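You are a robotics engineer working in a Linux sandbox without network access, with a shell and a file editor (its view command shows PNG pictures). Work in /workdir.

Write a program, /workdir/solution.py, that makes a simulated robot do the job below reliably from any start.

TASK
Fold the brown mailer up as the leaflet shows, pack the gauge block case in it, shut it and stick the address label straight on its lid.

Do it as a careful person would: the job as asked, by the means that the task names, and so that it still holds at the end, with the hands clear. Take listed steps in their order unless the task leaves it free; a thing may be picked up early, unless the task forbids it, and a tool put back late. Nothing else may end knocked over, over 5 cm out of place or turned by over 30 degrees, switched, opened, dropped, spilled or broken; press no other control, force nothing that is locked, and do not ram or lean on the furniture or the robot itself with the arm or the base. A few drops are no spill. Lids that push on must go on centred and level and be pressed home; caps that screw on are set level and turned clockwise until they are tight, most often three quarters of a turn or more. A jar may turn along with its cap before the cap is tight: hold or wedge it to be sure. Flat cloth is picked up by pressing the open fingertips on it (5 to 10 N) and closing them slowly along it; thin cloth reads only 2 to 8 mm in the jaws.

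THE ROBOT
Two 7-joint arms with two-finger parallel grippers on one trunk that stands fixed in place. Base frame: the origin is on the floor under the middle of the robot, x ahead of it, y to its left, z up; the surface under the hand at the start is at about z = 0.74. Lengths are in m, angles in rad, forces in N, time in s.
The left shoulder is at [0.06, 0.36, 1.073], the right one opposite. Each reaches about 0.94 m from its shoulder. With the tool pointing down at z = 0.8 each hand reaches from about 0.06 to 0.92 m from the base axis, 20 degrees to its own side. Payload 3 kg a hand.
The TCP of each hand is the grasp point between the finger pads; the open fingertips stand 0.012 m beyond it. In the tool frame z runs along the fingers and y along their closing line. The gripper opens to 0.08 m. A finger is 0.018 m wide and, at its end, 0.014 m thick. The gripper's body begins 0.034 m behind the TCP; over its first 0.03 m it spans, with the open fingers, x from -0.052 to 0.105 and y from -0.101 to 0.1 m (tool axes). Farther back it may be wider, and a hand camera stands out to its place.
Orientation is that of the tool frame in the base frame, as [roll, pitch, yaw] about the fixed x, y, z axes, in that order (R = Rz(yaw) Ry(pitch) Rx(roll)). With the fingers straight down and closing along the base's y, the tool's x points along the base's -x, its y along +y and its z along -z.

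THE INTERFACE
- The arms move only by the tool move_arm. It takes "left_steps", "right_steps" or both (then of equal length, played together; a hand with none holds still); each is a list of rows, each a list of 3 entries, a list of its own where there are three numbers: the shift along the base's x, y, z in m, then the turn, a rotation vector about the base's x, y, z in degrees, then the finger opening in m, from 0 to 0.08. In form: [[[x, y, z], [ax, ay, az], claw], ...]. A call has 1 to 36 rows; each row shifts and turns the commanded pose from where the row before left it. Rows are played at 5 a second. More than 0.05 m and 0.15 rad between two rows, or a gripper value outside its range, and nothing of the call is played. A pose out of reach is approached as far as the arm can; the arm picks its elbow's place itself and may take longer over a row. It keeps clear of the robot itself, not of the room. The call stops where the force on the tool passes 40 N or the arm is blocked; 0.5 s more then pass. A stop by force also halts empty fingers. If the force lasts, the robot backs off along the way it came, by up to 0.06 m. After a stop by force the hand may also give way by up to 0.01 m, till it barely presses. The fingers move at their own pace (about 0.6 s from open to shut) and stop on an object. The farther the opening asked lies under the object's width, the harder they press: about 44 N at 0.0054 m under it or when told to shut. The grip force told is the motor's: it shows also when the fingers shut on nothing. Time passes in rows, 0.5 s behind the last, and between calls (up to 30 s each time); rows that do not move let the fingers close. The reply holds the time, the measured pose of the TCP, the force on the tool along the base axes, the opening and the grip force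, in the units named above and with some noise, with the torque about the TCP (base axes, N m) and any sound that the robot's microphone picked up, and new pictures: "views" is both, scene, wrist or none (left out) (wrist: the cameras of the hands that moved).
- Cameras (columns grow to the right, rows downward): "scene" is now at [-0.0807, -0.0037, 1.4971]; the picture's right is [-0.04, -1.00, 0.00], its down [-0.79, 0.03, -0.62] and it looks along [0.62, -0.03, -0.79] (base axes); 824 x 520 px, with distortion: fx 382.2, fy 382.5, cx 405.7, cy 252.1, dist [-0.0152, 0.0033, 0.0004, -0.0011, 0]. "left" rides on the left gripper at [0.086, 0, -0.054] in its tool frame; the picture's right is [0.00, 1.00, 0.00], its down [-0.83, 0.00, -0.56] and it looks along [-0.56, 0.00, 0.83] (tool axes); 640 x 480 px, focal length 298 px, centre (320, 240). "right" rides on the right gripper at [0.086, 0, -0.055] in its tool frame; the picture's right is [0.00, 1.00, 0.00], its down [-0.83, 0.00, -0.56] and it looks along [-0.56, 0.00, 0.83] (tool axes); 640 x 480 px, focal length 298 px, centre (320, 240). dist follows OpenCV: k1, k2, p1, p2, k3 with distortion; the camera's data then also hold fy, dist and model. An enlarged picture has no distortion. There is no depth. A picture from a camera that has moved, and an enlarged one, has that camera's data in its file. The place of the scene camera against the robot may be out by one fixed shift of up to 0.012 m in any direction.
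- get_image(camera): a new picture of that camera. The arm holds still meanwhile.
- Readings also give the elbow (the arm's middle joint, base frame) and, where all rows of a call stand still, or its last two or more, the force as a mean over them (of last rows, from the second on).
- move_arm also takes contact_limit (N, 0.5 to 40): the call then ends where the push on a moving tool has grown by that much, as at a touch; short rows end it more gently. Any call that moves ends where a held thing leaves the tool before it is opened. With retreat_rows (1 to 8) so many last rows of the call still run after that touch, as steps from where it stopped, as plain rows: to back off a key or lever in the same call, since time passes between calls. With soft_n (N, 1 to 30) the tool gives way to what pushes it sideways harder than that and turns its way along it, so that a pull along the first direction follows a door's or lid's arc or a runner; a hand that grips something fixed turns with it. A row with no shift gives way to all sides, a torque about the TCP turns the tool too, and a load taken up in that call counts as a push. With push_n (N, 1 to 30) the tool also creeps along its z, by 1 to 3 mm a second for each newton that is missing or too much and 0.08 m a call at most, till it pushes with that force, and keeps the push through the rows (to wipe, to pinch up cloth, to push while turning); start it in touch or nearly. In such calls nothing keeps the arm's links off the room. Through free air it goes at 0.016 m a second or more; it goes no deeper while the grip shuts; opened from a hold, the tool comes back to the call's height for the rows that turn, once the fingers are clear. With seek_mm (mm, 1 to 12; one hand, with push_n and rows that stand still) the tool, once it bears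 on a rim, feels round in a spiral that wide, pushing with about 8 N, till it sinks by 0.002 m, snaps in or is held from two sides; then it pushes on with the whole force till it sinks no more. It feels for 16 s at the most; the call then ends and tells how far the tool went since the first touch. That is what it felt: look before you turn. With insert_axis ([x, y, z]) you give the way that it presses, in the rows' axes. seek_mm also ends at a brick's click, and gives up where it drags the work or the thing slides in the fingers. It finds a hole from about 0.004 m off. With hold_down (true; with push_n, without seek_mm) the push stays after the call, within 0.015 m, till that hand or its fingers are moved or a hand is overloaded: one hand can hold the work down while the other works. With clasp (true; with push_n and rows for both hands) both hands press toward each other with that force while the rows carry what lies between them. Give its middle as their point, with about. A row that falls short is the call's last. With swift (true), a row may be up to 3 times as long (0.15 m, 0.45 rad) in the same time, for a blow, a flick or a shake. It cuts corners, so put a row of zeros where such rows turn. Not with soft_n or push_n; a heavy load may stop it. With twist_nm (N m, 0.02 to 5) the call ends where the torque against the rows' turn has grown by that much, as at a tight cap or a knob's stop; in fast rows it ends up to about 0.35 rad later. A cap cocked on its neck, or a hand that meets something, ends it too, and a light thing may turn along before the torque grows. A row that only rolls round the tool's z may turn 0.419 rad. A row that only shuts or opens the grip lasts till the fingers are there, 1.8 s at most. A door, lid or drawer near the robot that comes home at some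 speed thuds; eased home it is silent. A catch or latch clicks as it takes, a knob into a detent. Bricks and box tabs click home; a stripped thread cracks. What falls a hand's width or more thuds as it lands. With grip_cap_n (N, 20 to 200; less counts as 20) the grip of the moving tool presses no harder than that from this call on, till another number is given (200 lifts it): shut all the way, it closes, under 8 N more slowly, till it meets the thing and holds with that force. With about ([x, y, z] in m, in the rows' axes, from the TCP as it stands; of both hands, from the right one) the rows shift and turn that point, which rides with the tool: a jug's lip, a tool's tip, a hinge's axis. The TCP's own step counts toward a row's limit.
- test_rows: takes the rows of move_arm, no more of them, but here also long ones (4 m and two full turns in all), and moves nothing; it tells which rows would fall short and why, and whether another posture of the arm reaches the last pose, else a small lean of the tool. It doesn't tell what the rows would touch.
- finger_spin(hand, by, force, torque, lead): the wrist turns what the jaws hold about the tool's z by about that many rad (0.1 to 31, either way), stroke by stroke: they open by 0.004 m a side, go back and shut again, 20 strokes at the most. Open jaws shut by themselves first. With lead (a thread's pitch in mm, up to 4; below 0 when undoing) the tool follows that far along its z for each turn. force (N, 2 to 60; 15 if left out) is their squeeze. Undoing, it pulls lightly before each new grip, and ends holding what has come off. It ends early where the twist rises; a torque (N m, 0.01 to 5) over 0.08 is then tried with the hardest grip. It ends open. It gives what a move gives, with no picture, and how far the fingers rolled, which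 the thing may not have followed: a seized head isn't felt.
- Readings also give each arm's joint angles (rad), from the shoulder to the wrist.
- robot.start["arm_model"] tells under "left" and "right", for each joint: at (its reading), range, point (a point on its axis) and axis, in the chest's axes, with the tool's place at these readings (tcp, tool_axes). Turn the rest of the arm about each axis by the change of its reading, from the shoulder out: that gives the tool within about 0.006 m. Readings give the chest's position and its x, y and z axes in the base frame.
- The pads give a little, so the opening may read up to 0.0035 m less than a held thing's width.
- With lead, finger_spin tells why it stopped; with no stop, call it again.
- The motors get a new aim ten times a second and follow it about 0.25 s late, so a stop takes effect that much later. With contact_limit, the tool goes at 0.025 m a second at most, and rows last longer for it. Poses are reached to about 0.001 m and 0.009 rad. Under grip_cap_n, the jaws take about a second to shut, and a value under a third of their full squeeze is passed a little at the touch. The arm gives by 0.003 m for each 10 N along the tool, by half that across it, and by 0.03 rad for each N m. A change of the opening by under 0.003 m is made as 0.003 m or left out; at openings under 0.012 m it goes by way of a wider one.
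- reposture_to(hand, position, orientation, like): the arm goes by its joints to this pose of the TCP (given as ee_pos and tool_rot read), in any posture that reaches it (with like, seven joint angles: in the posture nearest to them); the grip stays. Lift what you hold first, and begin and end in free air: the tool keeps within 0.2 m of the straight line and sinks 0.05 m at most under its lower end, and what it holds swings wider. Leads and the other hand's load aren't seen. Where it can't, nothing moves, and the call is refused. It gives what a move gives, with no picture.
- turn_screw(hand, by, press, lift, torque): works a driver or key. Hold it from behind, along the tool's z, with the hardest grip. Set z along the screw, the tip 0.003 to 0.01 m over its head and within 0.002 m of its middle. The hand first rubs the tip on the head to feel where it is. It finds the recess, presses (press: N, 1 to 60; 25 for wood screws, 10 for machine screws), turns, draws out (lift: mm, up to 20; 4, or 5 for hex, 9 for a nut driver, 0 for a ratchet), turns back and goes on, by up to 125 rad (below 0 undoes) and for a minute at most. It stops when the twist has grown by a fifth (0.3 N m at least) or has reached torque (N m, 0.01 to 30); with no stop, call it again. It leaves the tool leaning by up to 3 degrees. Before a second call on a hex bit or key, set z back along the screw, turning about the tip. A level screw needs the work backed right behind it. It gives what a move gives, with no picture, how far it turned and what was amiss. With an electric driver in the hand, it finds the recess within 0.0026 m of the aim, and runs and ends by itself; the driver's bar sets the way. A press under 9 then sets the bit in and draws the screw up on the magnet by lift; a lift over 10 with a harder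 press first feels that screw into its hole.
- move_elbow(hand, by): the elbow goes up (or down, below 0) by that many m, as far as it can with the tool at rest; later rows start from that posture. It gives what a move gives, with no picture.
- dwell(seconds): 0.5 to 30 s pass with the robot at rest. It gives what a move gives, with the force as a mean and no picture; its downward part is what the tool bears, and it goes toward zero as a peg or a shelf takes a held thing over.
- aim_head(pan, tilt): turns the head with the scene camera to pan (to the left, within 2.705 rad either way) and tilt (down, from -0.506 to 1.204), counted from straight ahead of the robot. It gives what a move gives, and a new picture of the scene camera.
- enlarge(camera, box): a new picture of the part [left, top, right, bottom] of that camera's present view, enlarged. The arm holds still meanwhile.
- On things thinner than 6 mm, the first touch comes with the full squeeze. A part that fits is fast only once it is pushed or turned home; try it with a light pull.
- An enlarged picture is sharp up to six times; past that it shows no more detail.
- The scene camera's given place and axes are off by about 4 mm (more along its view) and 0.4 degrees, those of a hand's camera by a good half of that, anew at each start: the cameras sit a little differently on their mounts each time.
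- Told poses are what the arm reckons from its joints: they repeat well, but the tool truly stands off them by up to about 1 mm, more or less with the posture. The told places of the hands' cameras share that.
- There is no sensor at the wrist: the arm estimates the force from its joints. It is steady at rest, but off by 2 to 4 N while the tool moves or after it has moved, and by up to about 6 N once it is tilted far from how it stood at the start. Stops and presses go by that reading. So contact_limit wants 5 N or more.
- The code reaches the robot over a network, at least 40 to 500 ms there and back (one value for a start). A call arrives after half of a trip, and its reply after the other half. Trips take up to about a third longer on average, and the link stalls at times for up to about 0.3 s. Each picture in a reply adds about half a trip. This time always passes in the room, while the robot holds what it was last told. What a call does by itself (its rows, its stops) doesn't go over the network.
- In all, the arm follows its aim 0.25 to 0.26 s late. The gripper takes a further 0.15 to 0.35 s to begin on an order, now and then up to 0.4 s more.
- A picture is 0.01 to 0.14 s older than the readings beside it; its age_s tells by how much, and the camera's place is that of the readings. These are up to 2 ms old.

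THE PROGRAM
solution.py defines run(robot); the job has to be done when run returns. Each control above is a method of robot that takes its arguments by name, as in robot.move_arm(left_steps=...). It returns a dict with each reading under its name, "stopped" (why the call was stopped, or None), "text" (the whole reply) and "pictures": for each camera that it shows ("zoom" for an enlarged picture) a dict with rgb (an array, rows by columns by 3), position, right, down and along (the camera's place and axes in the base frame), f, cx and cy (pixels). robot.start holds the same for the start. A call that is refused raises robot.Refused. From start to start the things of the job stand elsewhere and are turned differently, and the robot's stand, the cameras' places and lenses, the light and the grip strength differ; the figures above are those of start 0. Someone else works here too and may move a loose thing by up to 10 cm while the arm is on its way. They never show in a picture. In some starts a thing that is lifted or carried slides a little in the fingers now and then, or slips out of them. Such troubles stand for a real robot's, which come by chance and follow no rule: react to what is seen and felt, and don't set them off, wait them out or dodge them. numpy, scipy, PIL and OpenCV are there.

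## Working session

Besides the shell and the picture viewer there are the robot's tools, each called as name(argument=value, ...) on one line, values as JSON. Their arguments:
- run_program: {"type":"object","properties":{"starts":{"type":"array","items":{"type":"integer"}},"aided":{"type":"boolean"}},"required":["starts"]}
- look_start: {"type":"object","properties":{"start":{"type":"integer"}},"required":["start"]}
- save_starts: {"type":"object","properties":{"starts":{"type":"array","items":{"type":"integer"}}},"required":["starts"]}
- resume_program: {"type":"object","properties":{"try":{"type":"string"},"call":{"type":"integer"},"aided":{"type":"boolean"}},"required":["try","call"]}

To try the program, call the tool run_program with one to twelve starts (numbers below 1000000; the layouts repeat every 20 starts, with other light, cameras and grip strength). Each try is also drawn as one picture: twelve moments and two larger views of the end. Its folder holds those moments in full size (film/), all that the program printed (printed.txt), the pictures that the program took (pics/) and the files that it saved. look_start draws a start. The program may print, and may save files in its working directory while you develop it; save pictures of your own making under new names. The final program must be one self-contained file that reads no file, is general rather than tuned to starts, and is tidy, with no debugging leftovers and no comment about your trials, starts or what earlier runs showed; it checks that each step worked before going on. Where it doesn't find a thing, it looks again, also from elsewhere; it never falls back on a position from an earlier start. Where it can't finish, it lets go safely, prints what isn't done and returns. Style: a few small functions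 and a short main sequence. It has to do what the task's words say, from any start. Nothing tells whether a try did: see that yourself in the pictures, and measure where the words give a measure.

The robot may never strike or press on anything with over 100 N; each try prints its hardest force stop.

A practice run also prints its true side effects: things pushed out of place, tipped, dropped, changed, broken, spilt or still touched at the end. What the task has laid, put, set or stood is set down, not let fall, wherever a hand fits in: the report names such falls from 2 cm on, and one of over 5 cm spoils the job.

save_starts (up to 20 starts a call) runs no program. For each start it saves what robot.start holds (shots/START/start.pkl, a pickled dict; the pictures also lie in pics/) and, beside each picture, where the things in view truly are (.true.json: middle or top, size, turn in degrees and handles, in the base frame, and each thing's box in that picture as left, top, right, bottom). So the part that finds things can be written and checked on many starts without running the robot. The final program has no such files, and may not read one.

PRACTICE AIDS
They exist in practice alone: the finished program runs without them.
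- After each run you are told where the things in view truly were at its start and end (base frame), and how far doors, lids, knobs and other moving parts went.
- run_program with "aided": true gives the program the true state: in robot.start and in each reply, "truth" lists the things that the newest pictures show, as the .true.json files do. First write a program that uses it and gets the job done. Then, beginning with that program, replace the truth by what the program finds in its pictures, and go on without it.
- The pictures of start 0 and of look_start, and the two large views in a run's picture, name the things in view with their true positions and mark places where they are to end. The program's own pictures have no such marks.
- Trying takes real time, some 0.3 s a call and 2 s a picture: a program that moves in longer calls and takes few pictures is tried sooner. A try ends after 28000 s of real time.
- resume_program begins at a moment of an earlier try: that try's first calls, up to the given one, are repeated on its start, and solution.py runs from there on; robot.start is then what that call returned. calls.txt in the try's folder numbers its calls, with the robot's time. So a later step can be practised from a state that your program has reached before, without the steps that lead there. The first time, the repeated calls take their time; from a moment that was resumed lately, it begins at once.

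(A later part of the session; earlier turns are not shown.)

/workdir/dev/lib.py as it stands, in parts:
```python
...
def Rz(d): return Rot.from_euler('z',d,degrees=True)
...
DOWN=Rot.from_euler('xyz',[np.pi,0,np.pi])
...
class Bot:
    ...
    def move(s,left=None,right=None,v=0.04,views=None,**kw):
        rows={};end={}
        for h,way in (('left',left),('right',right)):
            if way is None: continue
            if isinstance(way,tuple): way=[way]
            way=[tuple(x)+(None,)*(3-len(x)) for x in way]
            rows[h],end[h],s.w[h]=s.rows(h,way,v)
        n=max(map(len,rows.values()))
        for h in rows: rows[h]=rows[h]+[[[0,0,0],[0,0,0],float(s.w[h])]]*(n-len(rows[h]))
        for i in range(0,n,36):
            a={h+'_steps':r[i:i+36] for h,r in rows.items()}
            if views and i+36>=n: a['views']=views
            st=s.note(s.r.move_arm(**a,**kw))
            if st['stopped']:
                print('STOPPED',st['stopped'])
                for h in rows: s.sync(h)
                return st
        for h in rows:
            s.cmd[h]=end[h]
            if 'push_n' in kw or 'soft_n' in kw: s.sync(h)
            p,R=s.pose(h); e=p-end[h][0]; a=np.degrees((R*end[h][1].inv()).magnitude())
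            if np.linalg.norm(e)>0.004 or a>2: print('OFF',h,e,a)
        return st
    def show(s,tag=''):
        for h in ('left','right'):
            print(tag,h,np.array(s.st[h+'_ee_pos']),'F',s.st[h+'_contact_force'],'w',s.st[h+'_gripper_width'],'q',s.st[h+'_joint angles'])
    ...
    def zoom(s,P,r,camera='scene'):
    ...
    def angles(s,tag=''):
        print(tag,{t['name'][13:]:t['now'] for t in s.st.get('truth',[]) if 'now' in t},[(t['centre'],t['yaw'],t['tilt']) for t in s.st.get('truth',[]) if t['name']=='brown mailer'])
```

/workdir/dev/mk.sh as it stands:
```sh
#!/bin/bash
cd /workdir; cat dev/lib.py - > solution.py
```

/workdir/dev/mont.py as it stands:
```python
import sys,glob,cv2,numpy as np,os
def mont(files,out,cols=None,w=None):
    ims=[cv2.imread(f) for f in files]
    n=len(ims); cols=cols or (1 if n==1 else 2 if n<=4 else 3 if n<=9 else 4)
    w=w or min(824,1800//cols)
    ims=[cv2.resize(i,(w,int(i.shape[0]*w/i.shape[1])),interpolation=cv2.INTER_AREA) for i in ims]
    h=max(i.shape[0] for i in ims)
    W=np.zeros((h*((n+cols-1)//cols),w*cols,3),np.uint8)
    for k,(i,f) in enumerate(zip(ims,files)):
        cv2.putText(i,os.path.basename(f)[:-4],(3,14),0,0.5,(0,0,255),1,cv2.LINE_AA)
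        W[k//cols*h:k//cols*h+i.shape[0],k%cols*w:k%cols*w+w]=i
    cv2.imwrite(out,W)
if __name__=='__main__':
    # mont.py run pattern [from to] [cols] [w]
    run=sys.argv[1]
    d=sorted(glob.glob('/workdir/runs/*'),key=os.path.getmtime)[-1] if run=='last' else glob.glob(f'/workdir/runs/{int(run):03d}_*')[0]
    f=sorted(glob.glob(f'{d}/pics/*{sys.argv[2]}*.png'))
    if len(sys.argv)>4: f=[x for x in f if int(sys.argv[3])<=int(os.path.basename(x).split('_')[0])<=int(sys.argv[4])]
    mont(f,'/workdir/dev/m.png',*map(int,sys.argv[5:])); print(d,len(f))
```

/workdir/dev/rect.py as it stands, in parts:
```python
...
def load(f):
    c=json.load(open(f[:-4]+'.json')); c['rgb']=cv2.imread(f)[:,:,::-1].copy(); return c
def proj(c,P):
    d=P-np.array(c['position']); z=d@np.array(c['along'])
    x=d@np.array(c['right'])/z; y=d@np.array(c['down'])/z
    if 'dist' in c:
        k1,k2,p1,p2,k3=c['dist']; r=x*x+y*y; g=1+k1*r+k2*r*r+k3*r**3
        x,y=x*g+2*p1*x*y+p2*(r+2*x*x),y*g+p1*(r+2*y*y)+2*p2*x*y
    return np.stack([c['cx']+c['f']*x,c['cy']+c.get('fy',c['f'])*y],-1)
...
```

View /workdir/dev/m.png

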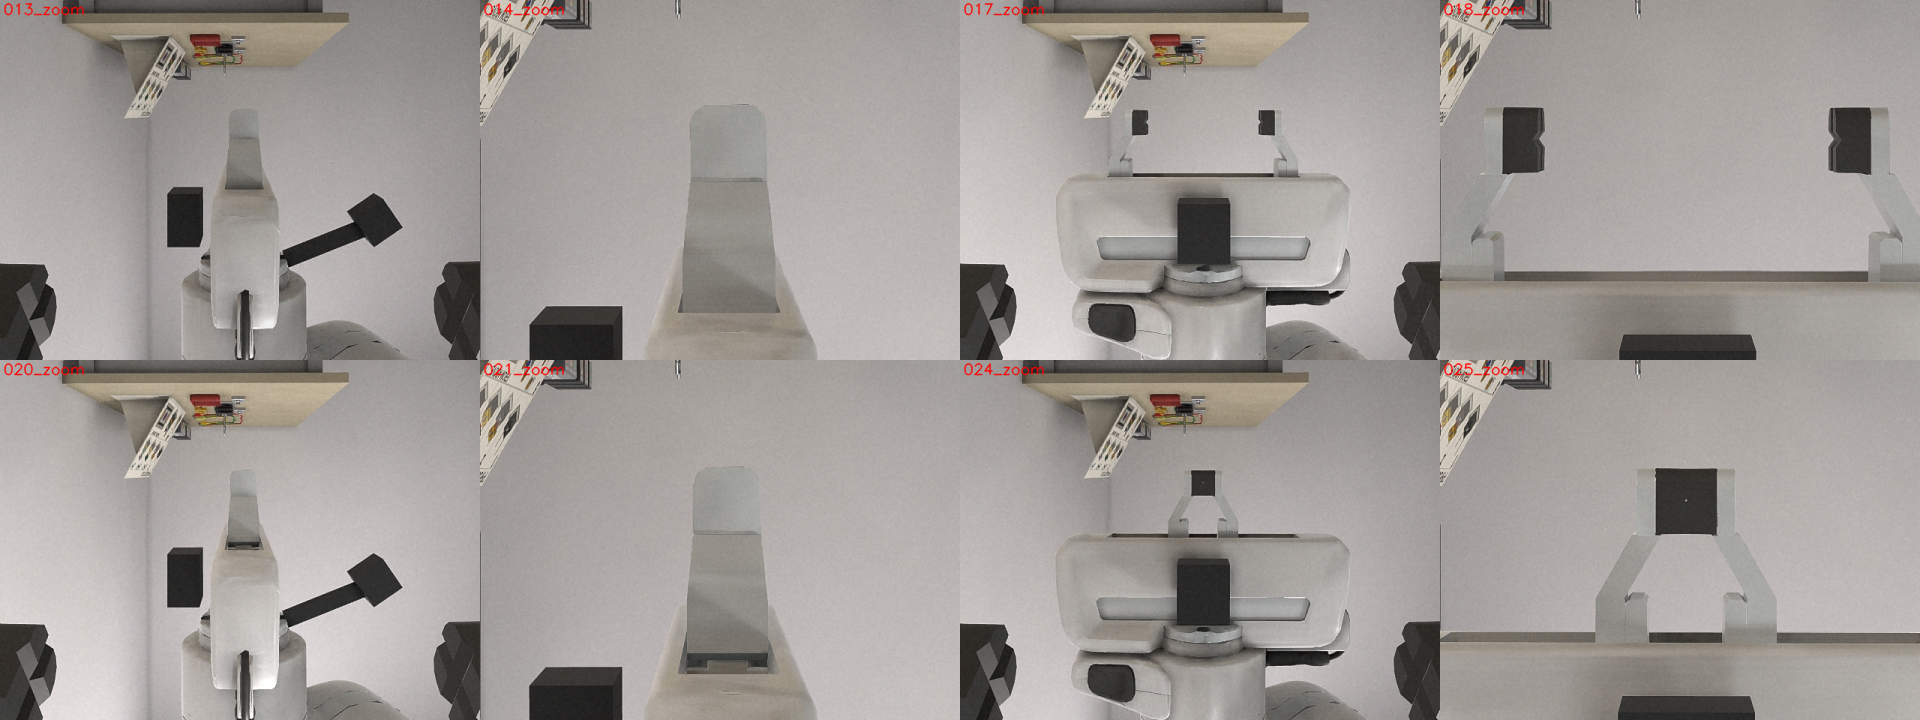

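View /workdir/dev/blank.png

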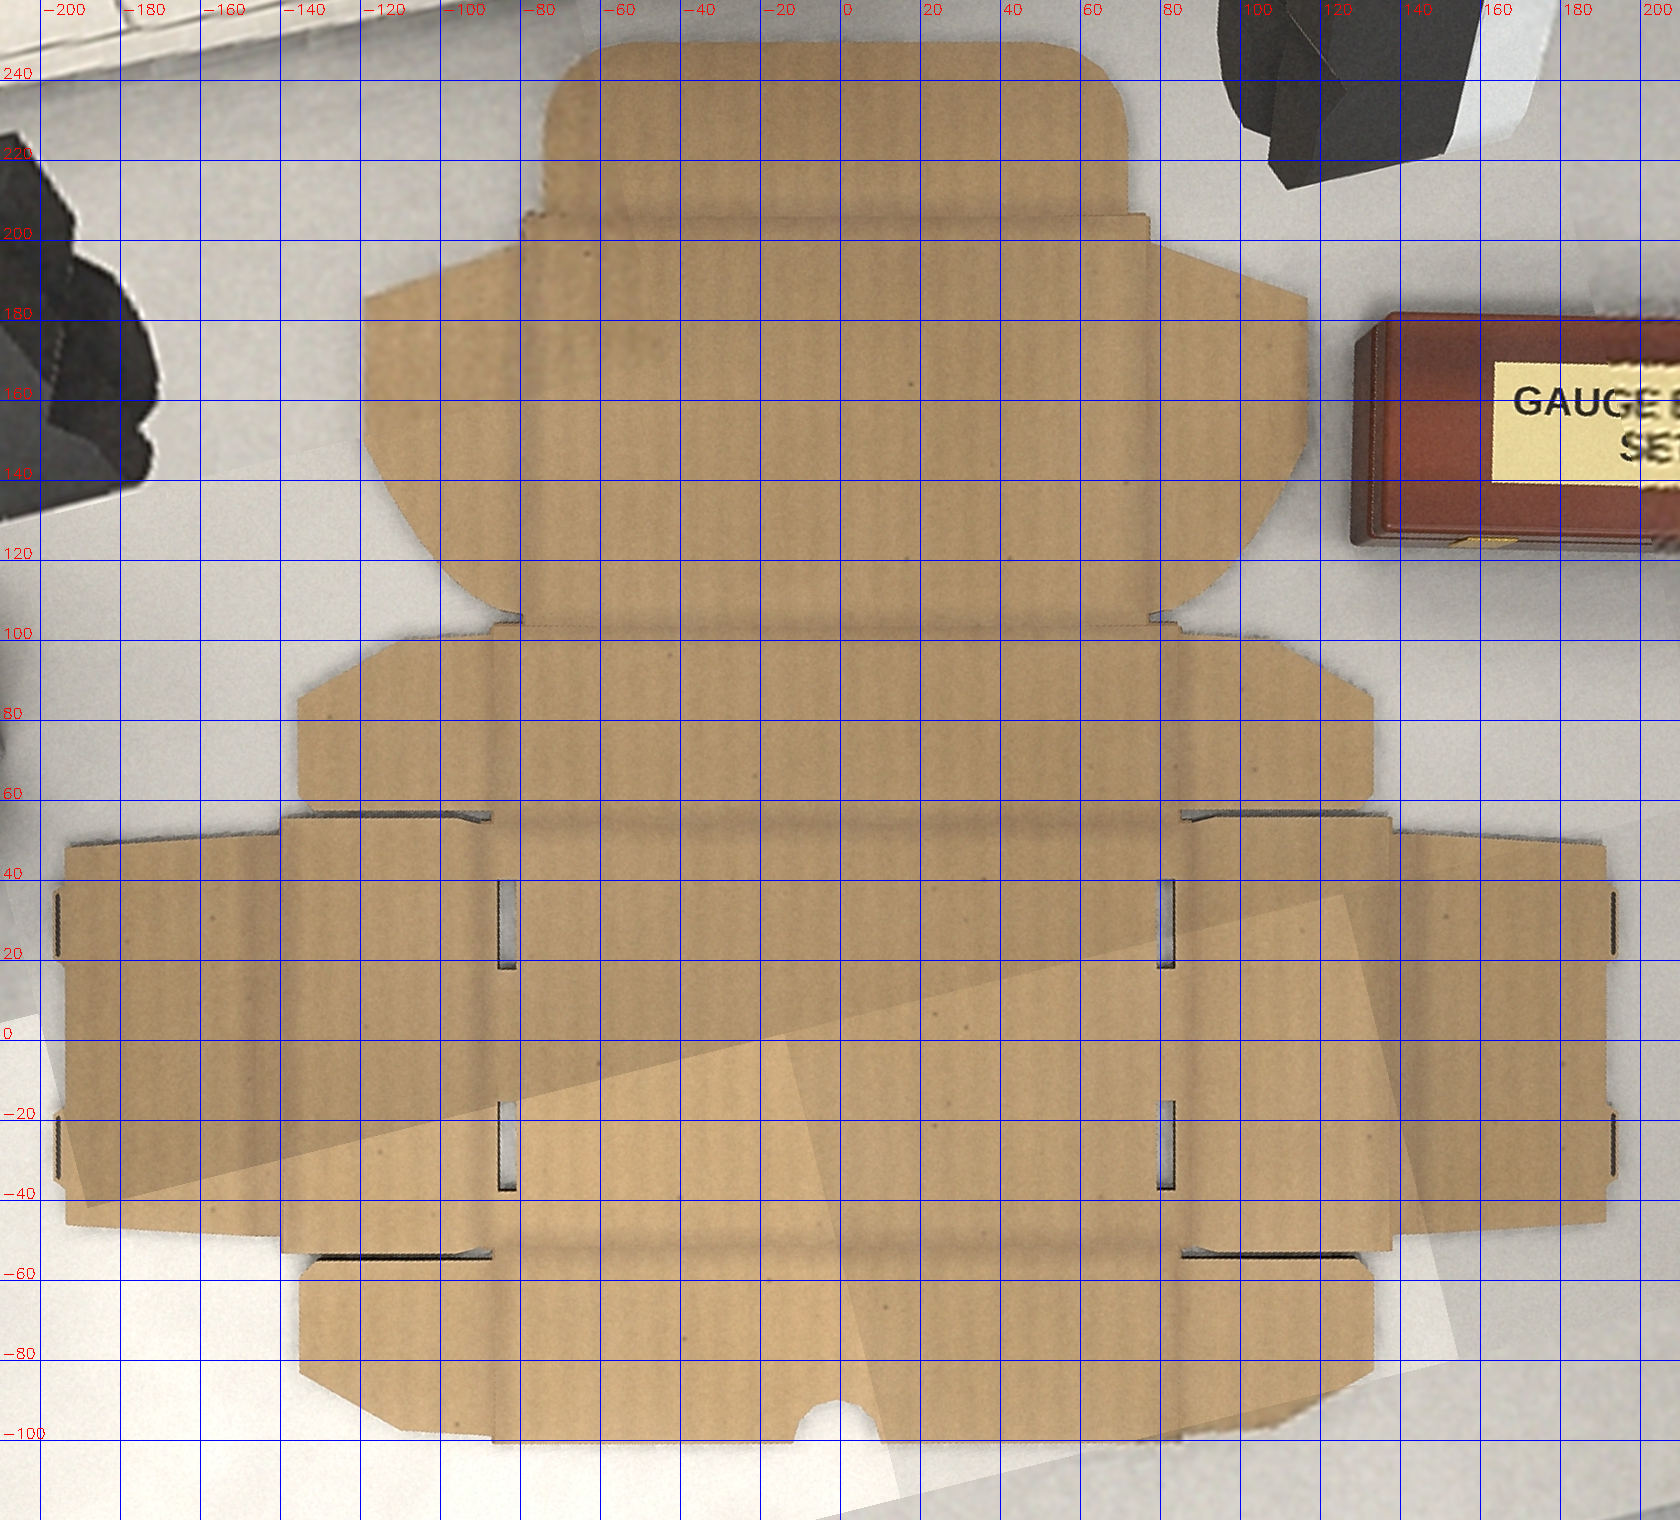

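```bash
cd /workdir; cat > dev/hand.py <<'E'
import sys; sys.path.insert(0,'dev')
from rect import *
outs=[]
for f,mode in (('020','x'),('024','y')):
    A,Z=np.meshgrid(np.arange(-0.12,0.12,0.00025),np.arange(0.17,-0.02,-0.00025))
    P=np.array([0.4995,0.2,1.0])+np.stack([A,0*A,Z],-1)
    out=np.zeros(A.shape+(3,),np.uint8)
    for g in (f,'%03d'%(int(f)+1)):
        c=load(f'runs/003_start0/pics/{g}_zoom.png'); u=proj(c,P).astype(np.float32)-0.5
        im=cv2.remap(c['rgb'],u[...,0],u[...,1],cv2.INTER_CUBIC); m=(u[...,0]>3)&(u[...,0]<636)&(u[...,1]>3)&(u[...,1]<476)
        out[m]=im[m]
    for x in range(-120,120,10):
        cv2.line(out,((x+120)*4,0),((x+120)*4,2000),(0,0,255),1); cv2.putText(out,str(x),((x+120)*4+2,14),0,0.4,(255,0,0),1)
    for y in range(-20,170,10):
        cv2.line(out,(0,(170-y)*4),(2000,(170-y)*4),(0,0,255),1); cv2.putText(out,str(y),(2,(170-y)*4-2),0,0.4,(255,0,0),1)
    outs.append(out)
cv2.imwrite('dev/m.png',np.hstack(outs)[:,:,::-1])
E
python3 dev/hand.py
```

```text
(no output)
```

View /workdir/dev/m.png

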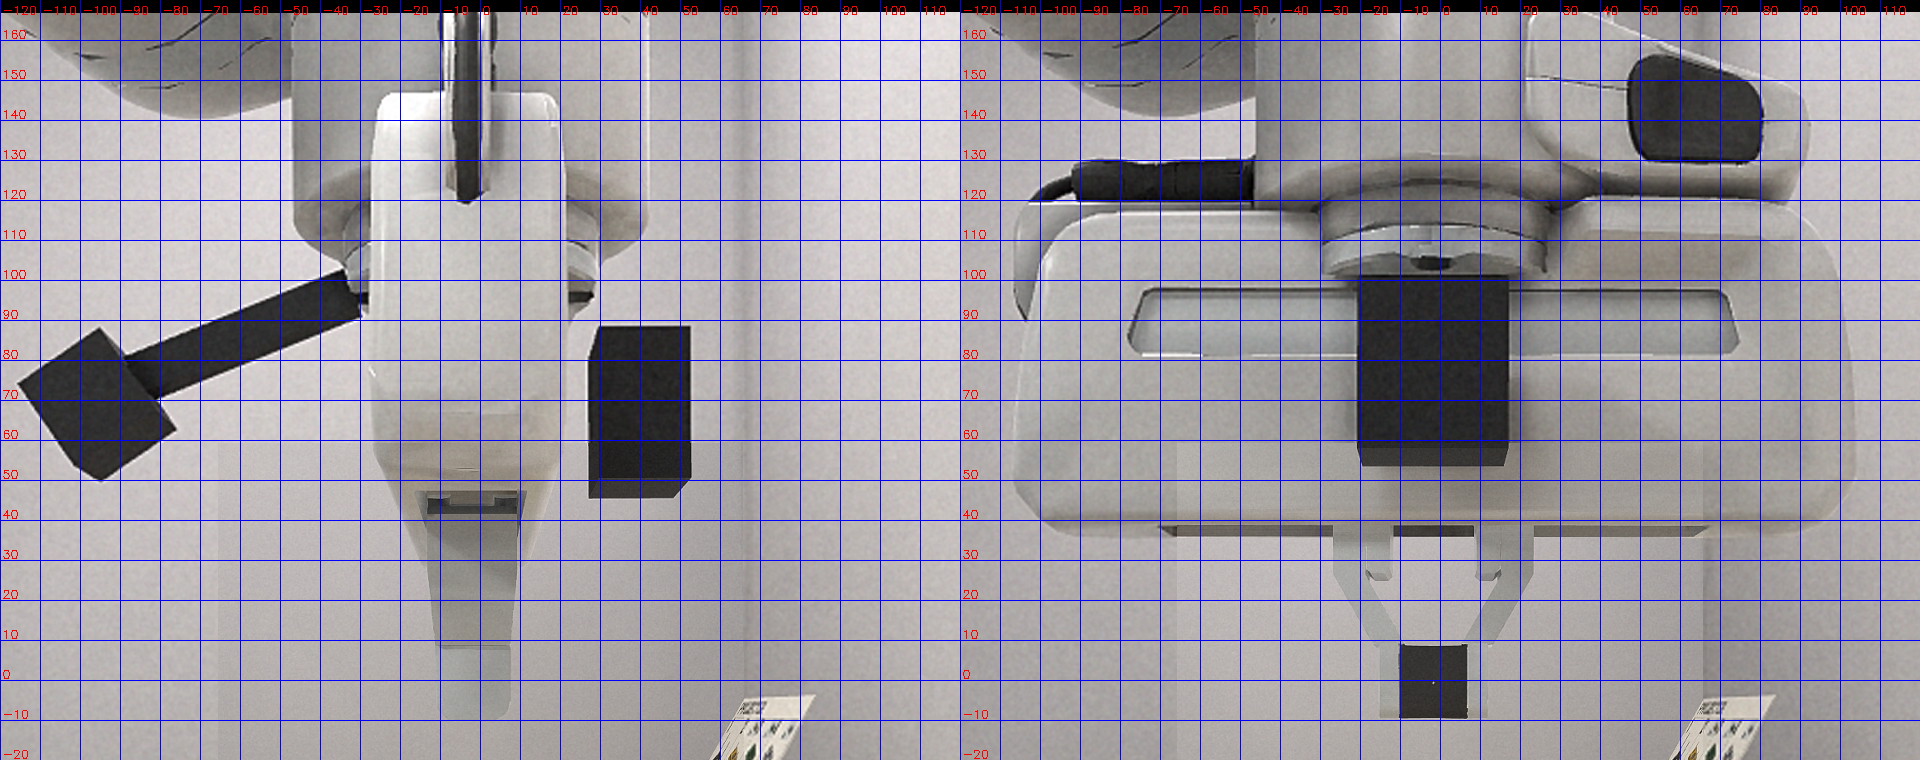

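```bash
cd /workdir; cat >> dev/lib.py <<'E'
class Frame:
    def __init__(s,c,yaw): s.c=np.array([c[0],c[1],0.74]); s.R=Rz(yaw); s.yaw=yaw
    def p(s,x,y,z): return s.c+s.R.apply(np.array([x,y,z])/1000)
    def inv(s,P): return s.R.inv().apply(np.array(P)-s.c)*1000
    def d(s,x,y,z): return s.R.apply([x,y,z])
def boxframe(b):
    t=b.T['brown mailer']; return Frame(t['centre'],t['yaw'])
def tool(F,cam,lean=(0,0)):
    """cam: direction (deg, box frame) of the camera side; lean: (dir deg, angle deg) of the body"""
    R=Rz(cam-180)*DOWN
    a=np.radians(lean[0]); L=Rot.from_rotvec(np.radians(lean[1])*np.array([-np.sin(a),np.cos(a),0]))
    return F.R*L*R
E
dev/mk.sh <<'E'
def run(robot):
    b=Bot(robot); F=boxframe(b)
    RL=tool(F,-180,(150,35)); RR=tool(F,-90,(0,0))
    b.move(left=(F.p(-60,20,150),RL,0.0),right=(F.p(60,-160,150),RR,0.0))
    b.show()
    b.move(left=(F.p(-60,20,25),))
    st=b.move(left=(F.p(-60,20,0),),v=0.002,contact_limit=5); print(F.inv(st['left_ee_pos']))
    st=b.move(left=[(None,)]*5,push_n=15,hold_down=True,insert_axis=[0,0,-1]); print(st['text'])
    b.move(right=(F.p(60,-120,25),))
    st=b.move(right=(F.p(60,-120,0),),v=0.002,contact_limit=5); print(F.inv(st['right_ee_pos']),st['right_contact_force'])
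    b.zoom(F.p(0,-30,0),0.15); b.angles()
    z=F.inv(st['right_ee_pos'])[2]
    b.move(right=(F.p(60,-120,z+0.7),)); b.show()
    for y in (-114,-112,-111,-110,-109,-108):
        st=b.move(right=(F.p(60,y,z+0.7),)); print(y,F.inv(st['right_ee_pos']),F.R.inv().apply(st['right_contact_force']),F.R.inv().apply(st['left_contact_force']))
    for a in (5,10,15,20,30,45,60,75,90):
        r=np.radians(a)
        st=b.move(right=(F.p(60,-52.5-6.5-49*np.cos(r),z+0.7+49*np.sin(r)*(1 if a<25 else 0.75)),),v=0.003); print(a,F.inv(st['right_ee_pos']),F.R.inv().apply(st['right_contact_force']),F.R.inv().apply(st['left_contact_force']))
        if a in (10,30,60,90): b.zoom(F.p(0,-30,0),0.15); b.angles()
    b.move(right=(F.p(60,-130,60),))
    b.zoom(F.p(0,-30,0),0.15); b.angles()
    robot.dwell(seconds=10)
    b.zoom(F.p(0,-30,0),0.15); b.angles()
E
```

```text
(no output)
```

run_program(starts=[0], aided=true)

```text
start 0: the program ran to its end; ended at 49 s after 31 calls; force stops 0; side effects: mailer is still touched; picture: runs/004_start0/film.png
truly, at the start (base frame, m): brown mailer middle [0.465, -0.039, 0.741], turned -104.0 degrees; gauge block case middle [0.558, -0.265, 0.752], turned -106.0 degrees; brown mailer inside top [0.469, -0.04, 0.743], turned -104.0 degrees; address label middle [0.559, 0.198, 0.815], turned -59.0 degrees; label feeder middle [0.596, 0.221, 0.777], turned -59.0 degrees; brown mailer left inner wall middle [0.506, 0.124, 0.741], turned to 0.0 degrees (shut 90.0, open 0.0); brown mailer right wall top middle [0.43, -0.176, 0.741], turned to 0.0 degrees (shut 90.0, open 0.0); brown mailer right inner wall middle [0.424, -0.202, 0.741], turned to 0.0 degrees (shut 90.0, open 0.0); brown mailer right back ear middle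 [0.512, -0.162, 0.741], turned to 0.0 degrees (shut 90.0, open 0.0); brown mailer left wall top middle [0.499, 0.097, 0.741], turned to 0.0 degrees (shut 90.0, open 0.0); brown mailer right outer wall middle [0.437, -0.149, 0.741], turned to -0.0 degrees (shut 90.0, open 0.0); brown mailer left outer wall middle [0.492, 0.07, 0.741], turned to -0.0 degrees (shut 90.0, open 0.0); small round plug gauge middle [0.48, -0.407, 0.786], turned -90.0 degrees; brown mailer right lid wing middle [0.591, -0.169, 0.741], turned to 0.0 degrees (shut 90.0, open 0.0); brown mailer left back ear middle [0.564, 0.046, 0.741], turned to 0.0 degrees (shut 90.0, open 0.0); brown mailer right front ear middle [0.365, -0.125, 0.741], turned to -0.0 degrees (shut 90.0, open 0.0)
truly, at the end (base frame, m): brown mailer middle [0.467, -0.04, 0.741], turned -103.0 degrees; gauge block case middle [0.558, -0.265, 0.752], turned -106.0 degrees; brown mailer inside top [0.471, -0.041, 0.743], turned -103.0 degrees; address label middle [0.559, 0.198, 0.815], turned -59.0 degrees; brown mailer left outer wall middle [0.493, 0.07, 0.741], turned to 0.0 degrees (shut 90.0, open 0.0); brown mailer left back ear middle [0.565, 0.047, 0.742], turned to 0.0 degrees (shut 90.0, open 0.0); brown mailer back wall middle [0.542, -0.058, 0.741], turned to 0.0 degrees (shut 90.0, open 0.0); brown mailer left wall top middle [0.499, 0.097, 0.742], turned to -0.0 degrees (shut 90.0, open 0.0); brown mailer right front ear middle [0.369, -0.128, 0.742], turned to -0.0 degrees (shut 90.0, open 0.0); brown mailer front wall middle [0.392, -0.023, 0.742], turned to 1.2 degrees (shut 90.0, open 0.0); brown mailer left front ear middle [0.418, 0.082, 0.742], turned to 0.0 degrees (shut 90.0, open 0.0); brown mailer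 left inner wall middle [0.505, 0.124, 0.742], turned to -0.0 degrees (shut 90.0, open 0.0); brown mailer left lid wing middle [0.638, 0.017, 0.741], turned to 0.0 degrees (shut 90.0, open 0.0); brown mailer lid middle [0.615, -0.075, 0.742], turned to -0.0 degrees (shut 90.0, open 0.0); brown mailer right outer wall middle [0.441, -0.15, 0.742], turned to 0.0 degrees (shut 90.0, open 0.0); brown mailer right wall top middle [0.435, -0.177, 0.742], turned to -0.0 degrees (shut 90.0, open 0.0)
truly, parts that move: brown mailer left inner wall turns from 90 (shut) to 0 (open) degrees: 0 at the start, 0 to 0 on the way, -0 at the end; brown mailer right wall top turns from 90 (shut) to 0 (open) degrees: 0 at the start, 0 to 0 on the way, -0 at the end; brown mailer right inner wall turns from 90 (shut) to 0 (open) degrees: 0 at the start, 0 to 0 on the way, -0 at the end; brown mailer right back ear turns from 90 (shut) to 0 (open) degrees: 0 at the start, 0 to 0 on the way, 0 at the end; brown mailer left wall top turns from 90 (shut) to 0 (open) degrees: 0 at the start, 0 to 0 on the way, -0 at the end; brown mailer right outer wall turns from 90 (shut) to 0 (open) degrees: -0 at the start, -0 to -0 on the way, 0 at the end; brown mailer left outer wall turns from 90 (shut) to 0 (open) degrees: -0 at the start, -0 to -0 on the way, 0 at the end; brown mailer right lid wing turns from 90 (shut) to 0 (open) degrees: 0 at the start, 0 to 0 on the way, 0 at the end
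2079 -107.2625   21.6   ] [-1.8194 -0.5567 -2.3   ] [-0.4368 -0.315  15.9   ]
 {'left outer wall': 0.0, 'right front ear': -0.0, 'front wall': 1.2, 'left back ear': 0.0, 'back wall': 0.0, 'left wall top': -0.0, 'left front ear': 0.0, 'left inner wall': -0.0, 'right outer wall': 0.0, 'left lid wing': 0.0, 'right wall top': -0.0, 'lid': -0.0} [([0.467, -0.04, 0.741], -103.0, 0)]
15 [  59.4508 -106.5835   25.3   ] [-1.2616 -0.7268 -2.1   ] [-0.752  -0.2906 15.7   ]
20 [  59.7427 -105.274    29.4   ] [-1.3587 -0.751  -1.9   ] [-0.5819  0.2672 15.1   ]
30 [  59.1873 -101.3931   30.9   ] [-1.9411 -1.3085 -1.2   ] [-0.9458  0.0734 15.7   ]
 {'left outer wall': 0.0, 'right front ear': -0.0, 'front wall': 1.2, 'left back ear': 0.0, 'back wall': 0.0, 'left wall top': -0.0, 'left front ear': 0.0, 'left inner wall': -0.0, 'right outer wall': 0.0, 'right wall top': -0.0, 'left lid wing': 0.0, 'lid': -0.0} [([0.467, -0.04, 0.741], -103.0, 0)]
45 [ 59.629  -93.2442  39.    ] [-2.5714 -0.8472 -1.2   ] [-0.5335  0.0731 16.    ]
60 [ 59.6598 -83.0334  44.7   ] [-2.5714 -0.8472 -1.4   ] [-0.655  -0.2664 15.9   ]
 {'left outer wall': 0.0, 'right front ear': -0.0, 'front wall': 1.2, 'left back ear': 0.0, 'back wall': 0.0, 'left wall top': -0.0, 'left front ear': 0.0, 'right outer wall': 0.0, 'left inner wall': -0.0, 'right wall top': -0.0, 'left lid wing': 0.0, 'lid': -0.0} [([0.467, -0.04, 0.741], -103.0, 0)]
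75 [ 60.0065 -71.6102  48.4   ] [-2.741  -0.5804 -0.5   ] [-0.5335  0.0731 15.8   ]
90 [ 59.7966 -58.3677  49.8   ] [-0.995  -0.9695 -0.6   ] [-0.3879  0.3155 15.3   ]
 {'left outer wall': 0.0, 'right front ear': -0.0, 'left back ear': 0.0, 'front wall': 1.2, 'back wall': 0.0, 'left wall top': -0.0, 'right outer wall': 0.0, 'left front ear': 0.0, 'left inner wall': -0.0, 'right wall top': -0.0, 'right inner wall': -0.0, 'left lid wing': 0.0} [([0.467, -0.04, 0.741], -103.0, 0)]
 {'left outer wall': 0.0, 'left back ear': 0.0, 'back wall': 0.0, 'left wall top': -0.0, 'right front ear': -0.0, 'front wall': 1.2, 'left front ear': 0.0, 'left inner wall': -0.0, 'left lid wing': 0.0, 'lid': -0.0, 'right outer wall': 0.0, 'right wall top': -0.0} [([0.467, -0.04, 0.741], -103.0, 0)]
 {'left outer wall': 0.0, 'left back ear': 0.0, 'back wall': 0.0, 'left wall top': -0.0, 'right front ear': -0.0, 'front wall': 1.2, 'left front ear': 0.0, 'left inner wall': -0.0, 'left lid wing': 0.0, 'lid': -0.0, 'right outer wall': 0.0, 'right wall top': -0.0} [([0.467, -0.04, 0.741], -103.0, 0)]
```

```bash
cd /workdir; python3 dev/mont.py last zoom; cat $(ls -dt runs/* | head -1)/printed.txt | head -60 | cut -c1-400
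```

```text
/workdir/runs/004_start0 7
 left [0.4982 0.0143 0.8901] F [0.4, 0.2, 1.6] w 0.0 q [0.232, 0.403, 0.3, 2.065, 0.595, 0.948, -1.714]
 right [ 0.2951 -0.0584  0.8896] F [1.2, 1.5, 1.8] w 0.0 q [0.389, -0.148, 0.553, 2.78, 0.155, 0.492, 1.042]
STOPPED stopped in row 5 (left hand): the force on the tool changed by as much as was asked; the commanded pose now lies on the row's line, as far along as the tool got
[-58.6084  19.7067  20.9   ]
clock: 9.2
left_ee_pos: [0.4983, 0.0133, 0.7585]
left_tool_rot: [-2.806, 0.522, 1.415]
left_contact_force: [-3.3, 0.2, 14.3]
left_mean force: [-2.33, -0.48, 12.02]
left_still pressing with: 15
left_moment: [0.12, -0.13, -0.05]
left_gripper_width: 0.0
left_finger_force: 31.6
left_joint angles: [0.264, 0.696, 0.286, 1.998, 0.625, 0.742, -1.84]
left_elbow: [0.3079, 0.2692, 1.264]
right_ee_pos: [0.2948, -0.0584, 0.8897]
right_tool_rot: [-3.141, 0.005, 2.899]
right_contact_force: [1.4, 1.6, 1.4]
right_mean force: [1.43, 1.62, 1.33]
right_moment: [-0.41, 0.1, 0.05]
right_gripper_width: 0.0
right_finger_force: 21.8
right_joint angles: [0.391, -0.148, 0.553, 2.78, 0.157, 0.492, 1.042]
right_elbow: [0.0641, -0.311, 1.396]
left joints allow a turn about the tool's z of: [2.793, -4.189]
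chest position: [-0.0002, 0.0, 1.073]
chest axes: [[1.0, 0.0, 0.0003], [0.0, 1.0, 0.0], [-0.0003, 0.0, 1.0]]
head pan, tilt: [-0.044, 0.906]
STOPPED stopped in row 9 (right hand): the force on the tool changed by as much as was asked; the commanded pose now lies on the row's line, as far along as the tool got
[  60.2424 -120.5056   12.4   ] [0.2, 2.2, 1.1]
 {'left outer wall': 0.0, 'right front ear': -0.0, 'front wall': 0.0, 'left back ear': 0.0, 'back wall': 0.0, 'left wall top': -0.0, 'left front ear': 0.0, 'left inner wall': -0.0, 'right outer wall': -0.0, 'left lid wing': 0.0, 'right wall top': -0.0, 'lid': -0.0} [([0.465, -0.04, 0.741], -104.0, 0)]
 left [0.4985 0.0133 0.7585] F [-2.3, -0.8, 14.2] w 0.0 q [0.264, 0.696, 0.286, 1.998, 0.623, 0.742, -1.84]
 right [ 0.3344 -0.0682  0.7525] F [-0.5, 2.0, 0.4] w 0.0 q [0.517, 0.407, 0.173, 2.632, -0.586, 0.127, 1.503]
-114 [  59.4461 -114.0051   12.9   ] [-2.2325 -1.7934 -0.1   ] [ 0.6774 -2.7168 14.4   ]
-112 [  59.4474 -111.9436   12.7   ] [-1.8443 -1.6966 -0.2   ] [ 0.9929 -2.329  14.1   ]
-111 [  59.4963 -111.313    12.8   ] [-1.8927 -1.5025 -0.2   ] [ 0.9929 -2.329  14.2   ]
-110 [  59.2786 -110.4397   13.    ] [-1.2874 -3.1036 -0.1   ] [ 0.8962 -1.9409 14.1   ]
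-109 [  59.2549 -109.5181   13.1   ] [-0.2695 -4.2927  1.1   ] [ 0.5814 -1.0918 14.    ]
-108 [  59.231  -109.0087   13.3   ] [-0.7057 -3.7831 -0.6   ] [ 0.994  -0.6797 13.8   ]
5 [  59.0622 -107.5049   17.7   ] [-1.8196 -0.969  -2.    ] [-0.5824 -0.5575 16.4   ]
10 [  59.2079 -107.2625   21.6   ] [-1.8194 -0.5567 -2.3   ] [-0.4368 -0.315  15.9   ]
 {'left outer wall': 0.0, 'right front ear': -0.0, 'front wall': 1.2, 'left back ear': 0.0, 'back wall': 0.0, 'left wall top': -0.0, 'left front ear': 0.0, 'left inner wall': -0.0, 'right outer wall': 0.0, 'left lid wing': 0.0, 'right wall top': -0.0, 'lid': -0.0} [([0.467, -0.04, 0.741], -103.0, 0)]
15 [  59.4508 -106.5835   25.3   ] [-1.2616 -0.7268 -2.1   ] [-0.752  -0.2906 15.7   ]
20 [  59.7427 -105.274    29.4   ] [-1.3587 -0.751  -1.9   ] [-0.5819  0.2672 15.1   ]
30 [  59.1873 -101.3931   30.9   ] [-1.9411 -1.3085 -1.2   ] [-0.9458  0.0734 15.7   ]
 {'left outer wall': 0.0, 'right front ear': -0.0, 'front wall': 1.2, 'left back ear': 0.0, 'back wall': 0.0, 'left wall top': -0.0, 'left front ear': 0.0, 'left inner wall': -0.0, 'right outer wall': 0.0, 'right wall top': -0.0, 'left lid wing': 0.0, 'lid': -0.0} [([0.467, -0.04, 0.741], -103.0, 0)]
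45 [ 59.629  -93.2442  39.    ] [-2.5714 -0.8472 -1.2   ] [-0.5335  0.0731 16.    ]
60 [ 59.6598 -83.0334  44.7   ] [-2.5714 -0.8472 -1.4   ] [-0.655  -0.2664 15.9   ]
 {'left outer wall': 0.0, 'right front ear': -0.0, 'front wall': 1.2, 'left back ear': 0.0, 'back wall': 0.0, 'left wall top': -0.0, 'left front ear': 0.0, 'right outer wall': 0.0, 'left inner wall': -0.0, 'right wall top': -0.0, 'left lid wing': 0.0, 'lid': -0.0} [([0.467, -0.04, 0.741], -103.0, 0)]
75 [ 60.0065 -71.6102  48.4   ] [-2.741  -0.5804 -0.5   ] [-0.5335  0.0731 15.8   ]
90 [ 59.7966 -58.3677  49.8   ] [-0.995  -0.9695 -0.6   ] [-0.3879  0.3155 15.3   ]
 {'left outer wall': 0.0, 'right front ear': -0.0, 'left back ear': 0.0, 'front wall': 1.2, 'back wall': 0.0, 'left wall top': -0.0, 'right outer wall': 0.0, 'left front ear': 0.0, 'left inner wall': -0.0, 'right wall top': -0.0, 'right inner wall': -0.0, 'left lid wing': 0.0} [([0.467, -0.04, 0.741], -103.0, 0)]
 {'left outer wall': 0.0, 'left back ear': 0.0, 'back wall': 0.0, 'left wall top': -0.0, 'right front ear': -0.0, 'front wall': 1.2, 'left front ear': 0.0, 'left inner wall': -0.0, 'left lid wing': 0.0, 'lid': -0.0, 'right outer wall': 0.0, 'right wall top': -0.0} [([0.467, -0.04, 0.741], -103.0, 0)]
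 {'left outer wall': 0.0, 'left back ear': 0.0, 'back wall': 0.0, 'left wall top': -0.0, 'right front ear': -0.0, 'front wall': 1.2, 'left front ear': 0.0, 'left inner wall': -0.0, 'left lid wing': 0.0, 'lid': -0.0, 'right outer wall': 0.0, 'right wall top': -0.0} [([0.467, -0.04, 0.741], -103.0, 0)]
```

View /workdir/dev/m.png

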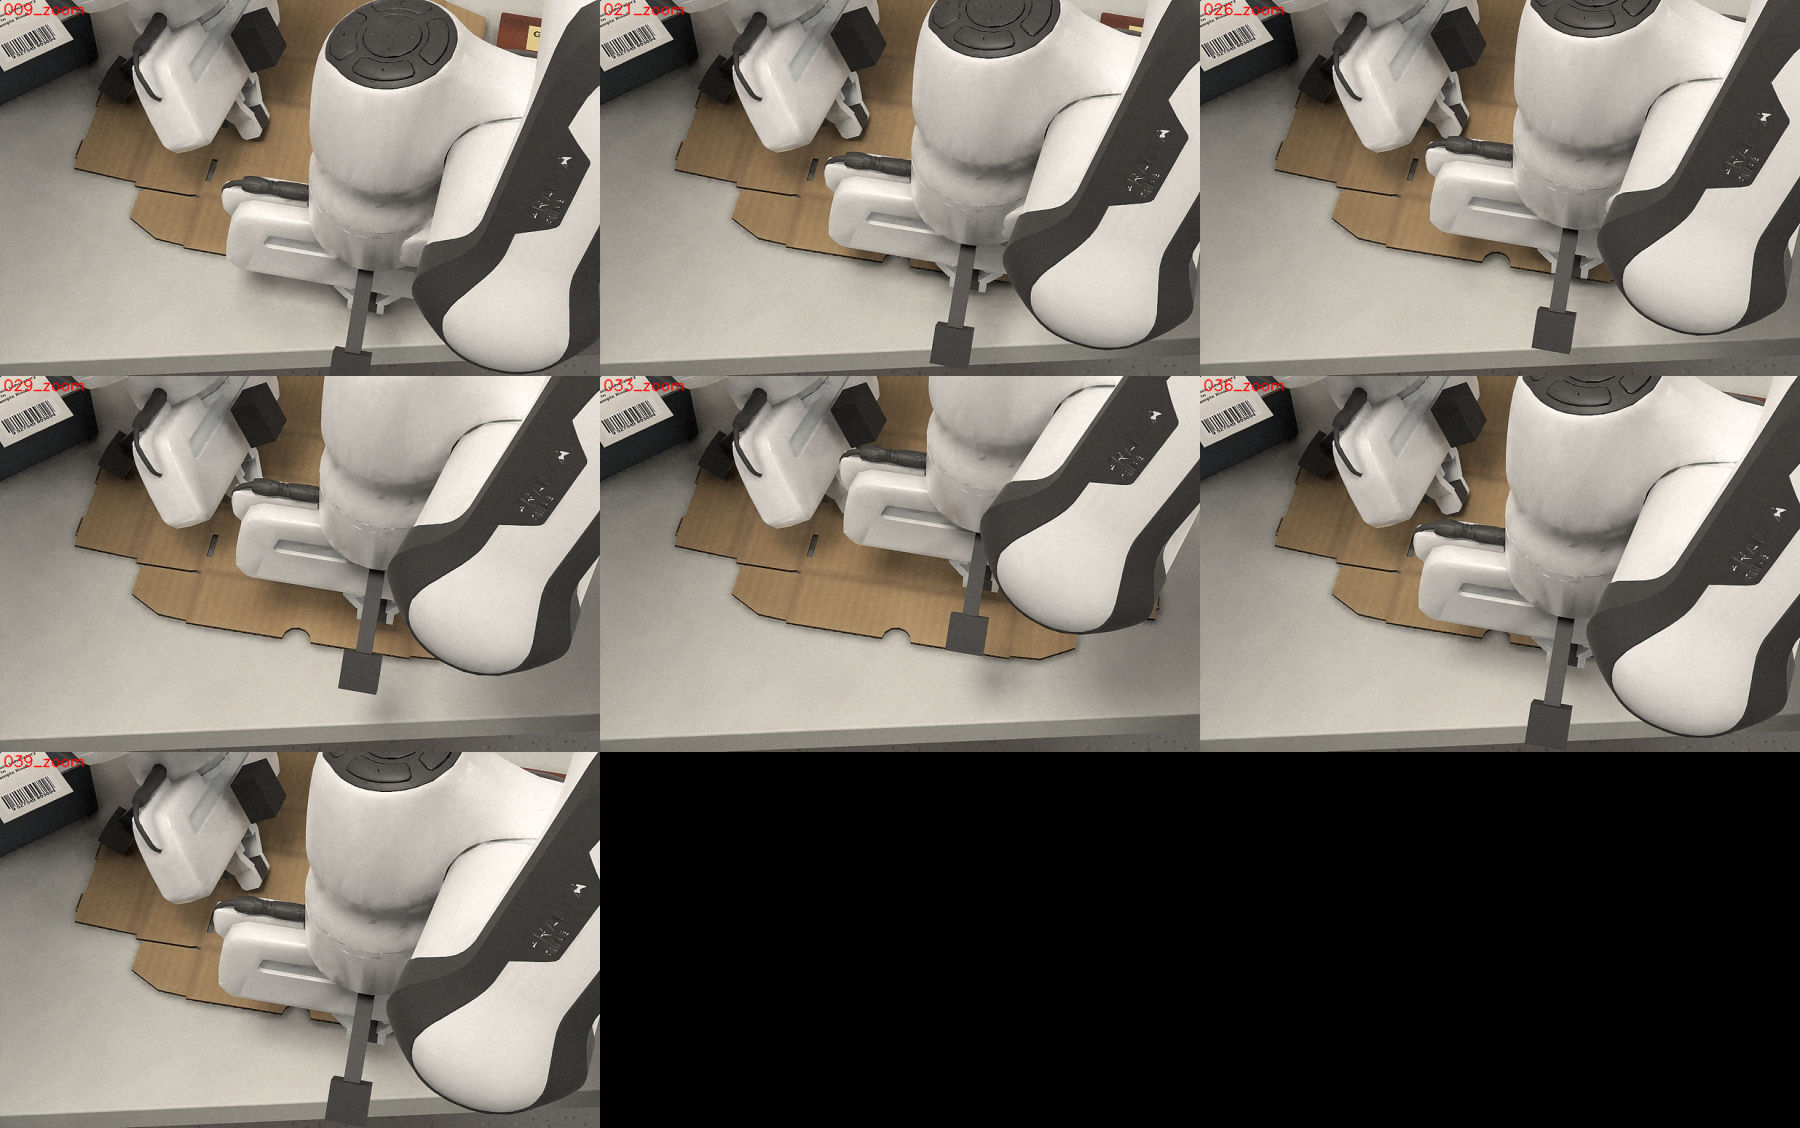

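```bash
cd /workdir; cat >> dev/lib.py <<'E'
_LOG=open('log.txt','w')
def print(*a):
    _LOG.write(' '.join(str(np.round(x,1)) if isinstance(x,np.ndarray) and np.abs(x).max()>1.5 else str(x) for x in a)+'\n'); _LOG.flush()
def short(n): return ''.join(w[0] for w in n[13:].split()).upper()
def _angles(s,tag=''):
    print(tag,' '.join(f"{short(t['name'])}={t['now']:.0f}" for t in sorted(s.st.get('truth',[]),key=lambda t:t['name']) if 'now' in t),*[(t['centre'],t['yaw'],t['tilt']) for t in s.st.get('truth',[]) if t['name']=='brown mailer'])
Bot.angles=_angles
def rep(b,F,tag=''):
    st=b.st
    print(tag,*[x for h in ('left','right') for x in (h[0].upper(),F.inv(st[h+'_ee_pos']),'f',np.round(F.R.inv().apply(st[h+'_contact_force']),1))])
E
sed -i "s/print('STOPPED',st\['stopped'\])/print('STOPPED',st['stopped'][:70])/" dev/lib.py
cat > dev/log.sh <<'E'
#!/bin/bash
cd /workdir; d=$(ls -dt runs/* | head -1); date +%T; cat $(find $d -name log.txt) | cut -c1-260
E
chmod +x dev/log.sh
dev/mk.sh <<'E'
def run(robot):
    b=Bot(robot); F=boxframe(b)
    RL=tool(F,90,(90,25)); RR=tool(F,-90,(0,0))
    b.move(left=(F.p(0,25,150),RL,0.08),right=(F.p(30,-160,150),RR,0.0))
    b.show()
    b.move(left=(F.p(0,25,25),))
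    st=b.move(left=(F.p(0,25,0),),v=0.002,contact_limit=5); rep(b,F)
    st=b.move(left=[(None,)]*5,push_n=20,hold_down=True,insert_axis=[0,0,-1]); rep(b,F)
    b.move(right=(F.p(30,-116,25),))
    st=b.move(right=(F.p(30,-116,0),),v=0.002,contact_limit=5); rep(b,F)
    z=F.inv(st['right_ee_pos'])[2]
    b.move(right=(F.p(30,-116,z+0.5),)); rep(b,F)
    for y in (-112,-111,-110,-109,-108):
        st=b.move(right=(F.p(30,y,z+0.5),)); rep(b,F,y)
    for a in (3,6,10,15,20,30,45,60,75,90):
        r=np.radians(a)
        st=b.move(right=(F.p(30,-52.5-6.5-49*np.cos(r),z+0.5+49*np.sin(r)*(1 if a<25 else 0.75)),),v=0.003); rep(b,F,a)
        if a in (3,10,30,60,90): b.zoom(F.p(30,-90,20),0.08,'right'); b.angles()
    b.move(right=(F.p(30,-130,60),))
    b.zoom(F.p(30,-90,20),0.08,'right'); b.angles()
    robot.dwell(seconds=10)
    b.zoom(F.p(0,-30,0),0.15); b.angles()
E
```

```text
(no output)
```

run_program(starts=[0], aided=true)

```text
start 0: the program ran to its end; ended at 49 s after 31 calls; force stops 0; side effects: none; picture: runs/005_start0/film.png
truly, at the start (base frame, m): brown mailer middle [0.465, -0.039, 0.741], turned -104.0 degrees; gauge block case middle [0.558, -0.265, 0.752], turned -106.0 degrees; brown mailer inside top [0.469, -0.04, 0.743], turned -104.0 degrees; address label middle [0.559, 0.198, 0.815], turned -59.0 degrees; label feeder middle [0.596, 0.221, 0.777], turned -59.0 degrees; brown mailer left inner wall middle [0.506, 0.124, 0.741], turned to 0.0 degrees (shut 90.0, open 0.0); brown mailer right wall top middle [0.43, -0.176, 0.741], turned to 0.0 degrees (shut 90.0, open 0.0); brown mailer right inner wall middle [0.424, -0.202, 0.741], turned to 0.0 degrees (shut 90.0, open 0.0); brown mailer right back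 ear middle [0.512, -0.162, 0.741], turned to 0.0 degrees (shut 90.0, open 0.0); brown mailer left wall top middle [0.499, 0.097, 0.741], turned to 0.0 degrees (shut 90.0, open 0.0); brown mailer right outer wall middle [0.437, -0.149, 0.741], turned to -0.0 degrees (shut 90.0, open 0.0); brown mailer left outer wall middle [0.492, 0.07, 0.741], turned to -0.0 degrees (shut 90.0, open 0.0); small round plug gauge middle [0.48, -0.407, 0.786], turned -90.0 degrees; brown mailer right lid wing middle [0.591, -0.169, 0.741], turned to 0.0 degrees (shut 90.0, open 0.0); brown mailer left back ear middle [0.564, 0.046, 0.741], turned to 0.0 degrees (shut 90.0, open 0.0); brown mailer right front ear middle [0.365, -0.125, 0.741], turned to -0.0 degrees (shut 90.0, open 0.0)
truly, at the end (base frame, m): brown mailer middle [0.468, -0.04, 0.742], turned -104.0 degrees; gauge block case middle [0.558, -0.265, 0.752], turned -106.0 degrees; brown mailer inside top [0.471, -0.041, 0.743], turned -104.0 degrees; address label middle [0.559, 0.198, 0.815], turned -59.0 degrees; brown mailer front wall middle [0.393, -0.021, 0.742], turned to -0.0 degrees (shut 90.0, open 0.0); brown mailer right front ear middle [0.368, -0.126, 0.742], turned to 0.0 degrees (shut 90.0, open 0.0); brown mailer left front ear middle [0.42, 0.083, 0.742], turned to 0.0 degrees (shut 90.0, open 0.0); brown mailer right outer wall middle [0.44, -0.15, 0.742], turned to 0.0 degrees (shut 90.0, open 0.0); brown mailer right wall top middle [0.434, -0.177, 0.742], turned to -0.0 degrees (shut 90.0, open 0.0); brown mailer left outer wall middle [0.495, 0.07, 0.742], turned to -0.0 degrees (shut 90.0, open 0.0); brown mailer left wall top middle [0.502, 0.097, 0.742], turned to -0.0 degrees (shut 90.0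, open 0.0); brown mailer left back ear middle [0.567, 0.046, 0.742], turned to 0.0 degrees (shut 90.0, open 0.0); brown mailer left inner wall middle [0.508, 0.123, 0.742], turned to -0.0 degrees (shut 90.0, open 0.0); brown mailer right inner wall middle [0.427, -0.203, 0.742], turned to -0.0 degrees (shut 90.0, open 0.0); brown mailer back wall middle [0.542, -0.059, 0.741], turned to 0.0 degrees (shut 90.0, open 0.0); brown mailer left lid wing middle [0.639, 0.015, 0.741], turned to 0.0 degrees (shut 90.0, open 0.0)
truly, parts that move: brown mailer left inner wall turns from 90 (shut) to 0 (open) degrees: 0 at the start, 0 to 0 on the way, -0 at the end; brown mailer right wall top turns from 90 (shut) to 0 (open) degrees: 0 at the start, 0 to 0 on the way, -0 at the end; brown mailer right inner wall turns from 90 (shut) to 0 (open) degrees: 0 at the start, 0 to 0 on the way, -0 at the end; brown mailer right back ear turns from 90 (shut) to 0 (open) degrees: 0 at the start, 0 to 0 on the way, 0 at the end; brown mailer left wall top turns from 90 (shut) to 0 (open) degrees: 0 at the start, 0 to 0 on the way, -0 at the end; brown mailer right outer wall turns from 90 (shut) to 0 (open) degrees: -0 at the start, -0 to -0 on the way, 0 at the end; brown mailer left outer wall turns from 90 (shut) to 0 (open) degrees: -0 at the start, -0 to -0 on the way, -0 at the end; brown mailer right lid wing turns from 90 (shut) to 0 (open) degrees: 0 at the start, 0 to 0 on the way, 0 at the end
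```

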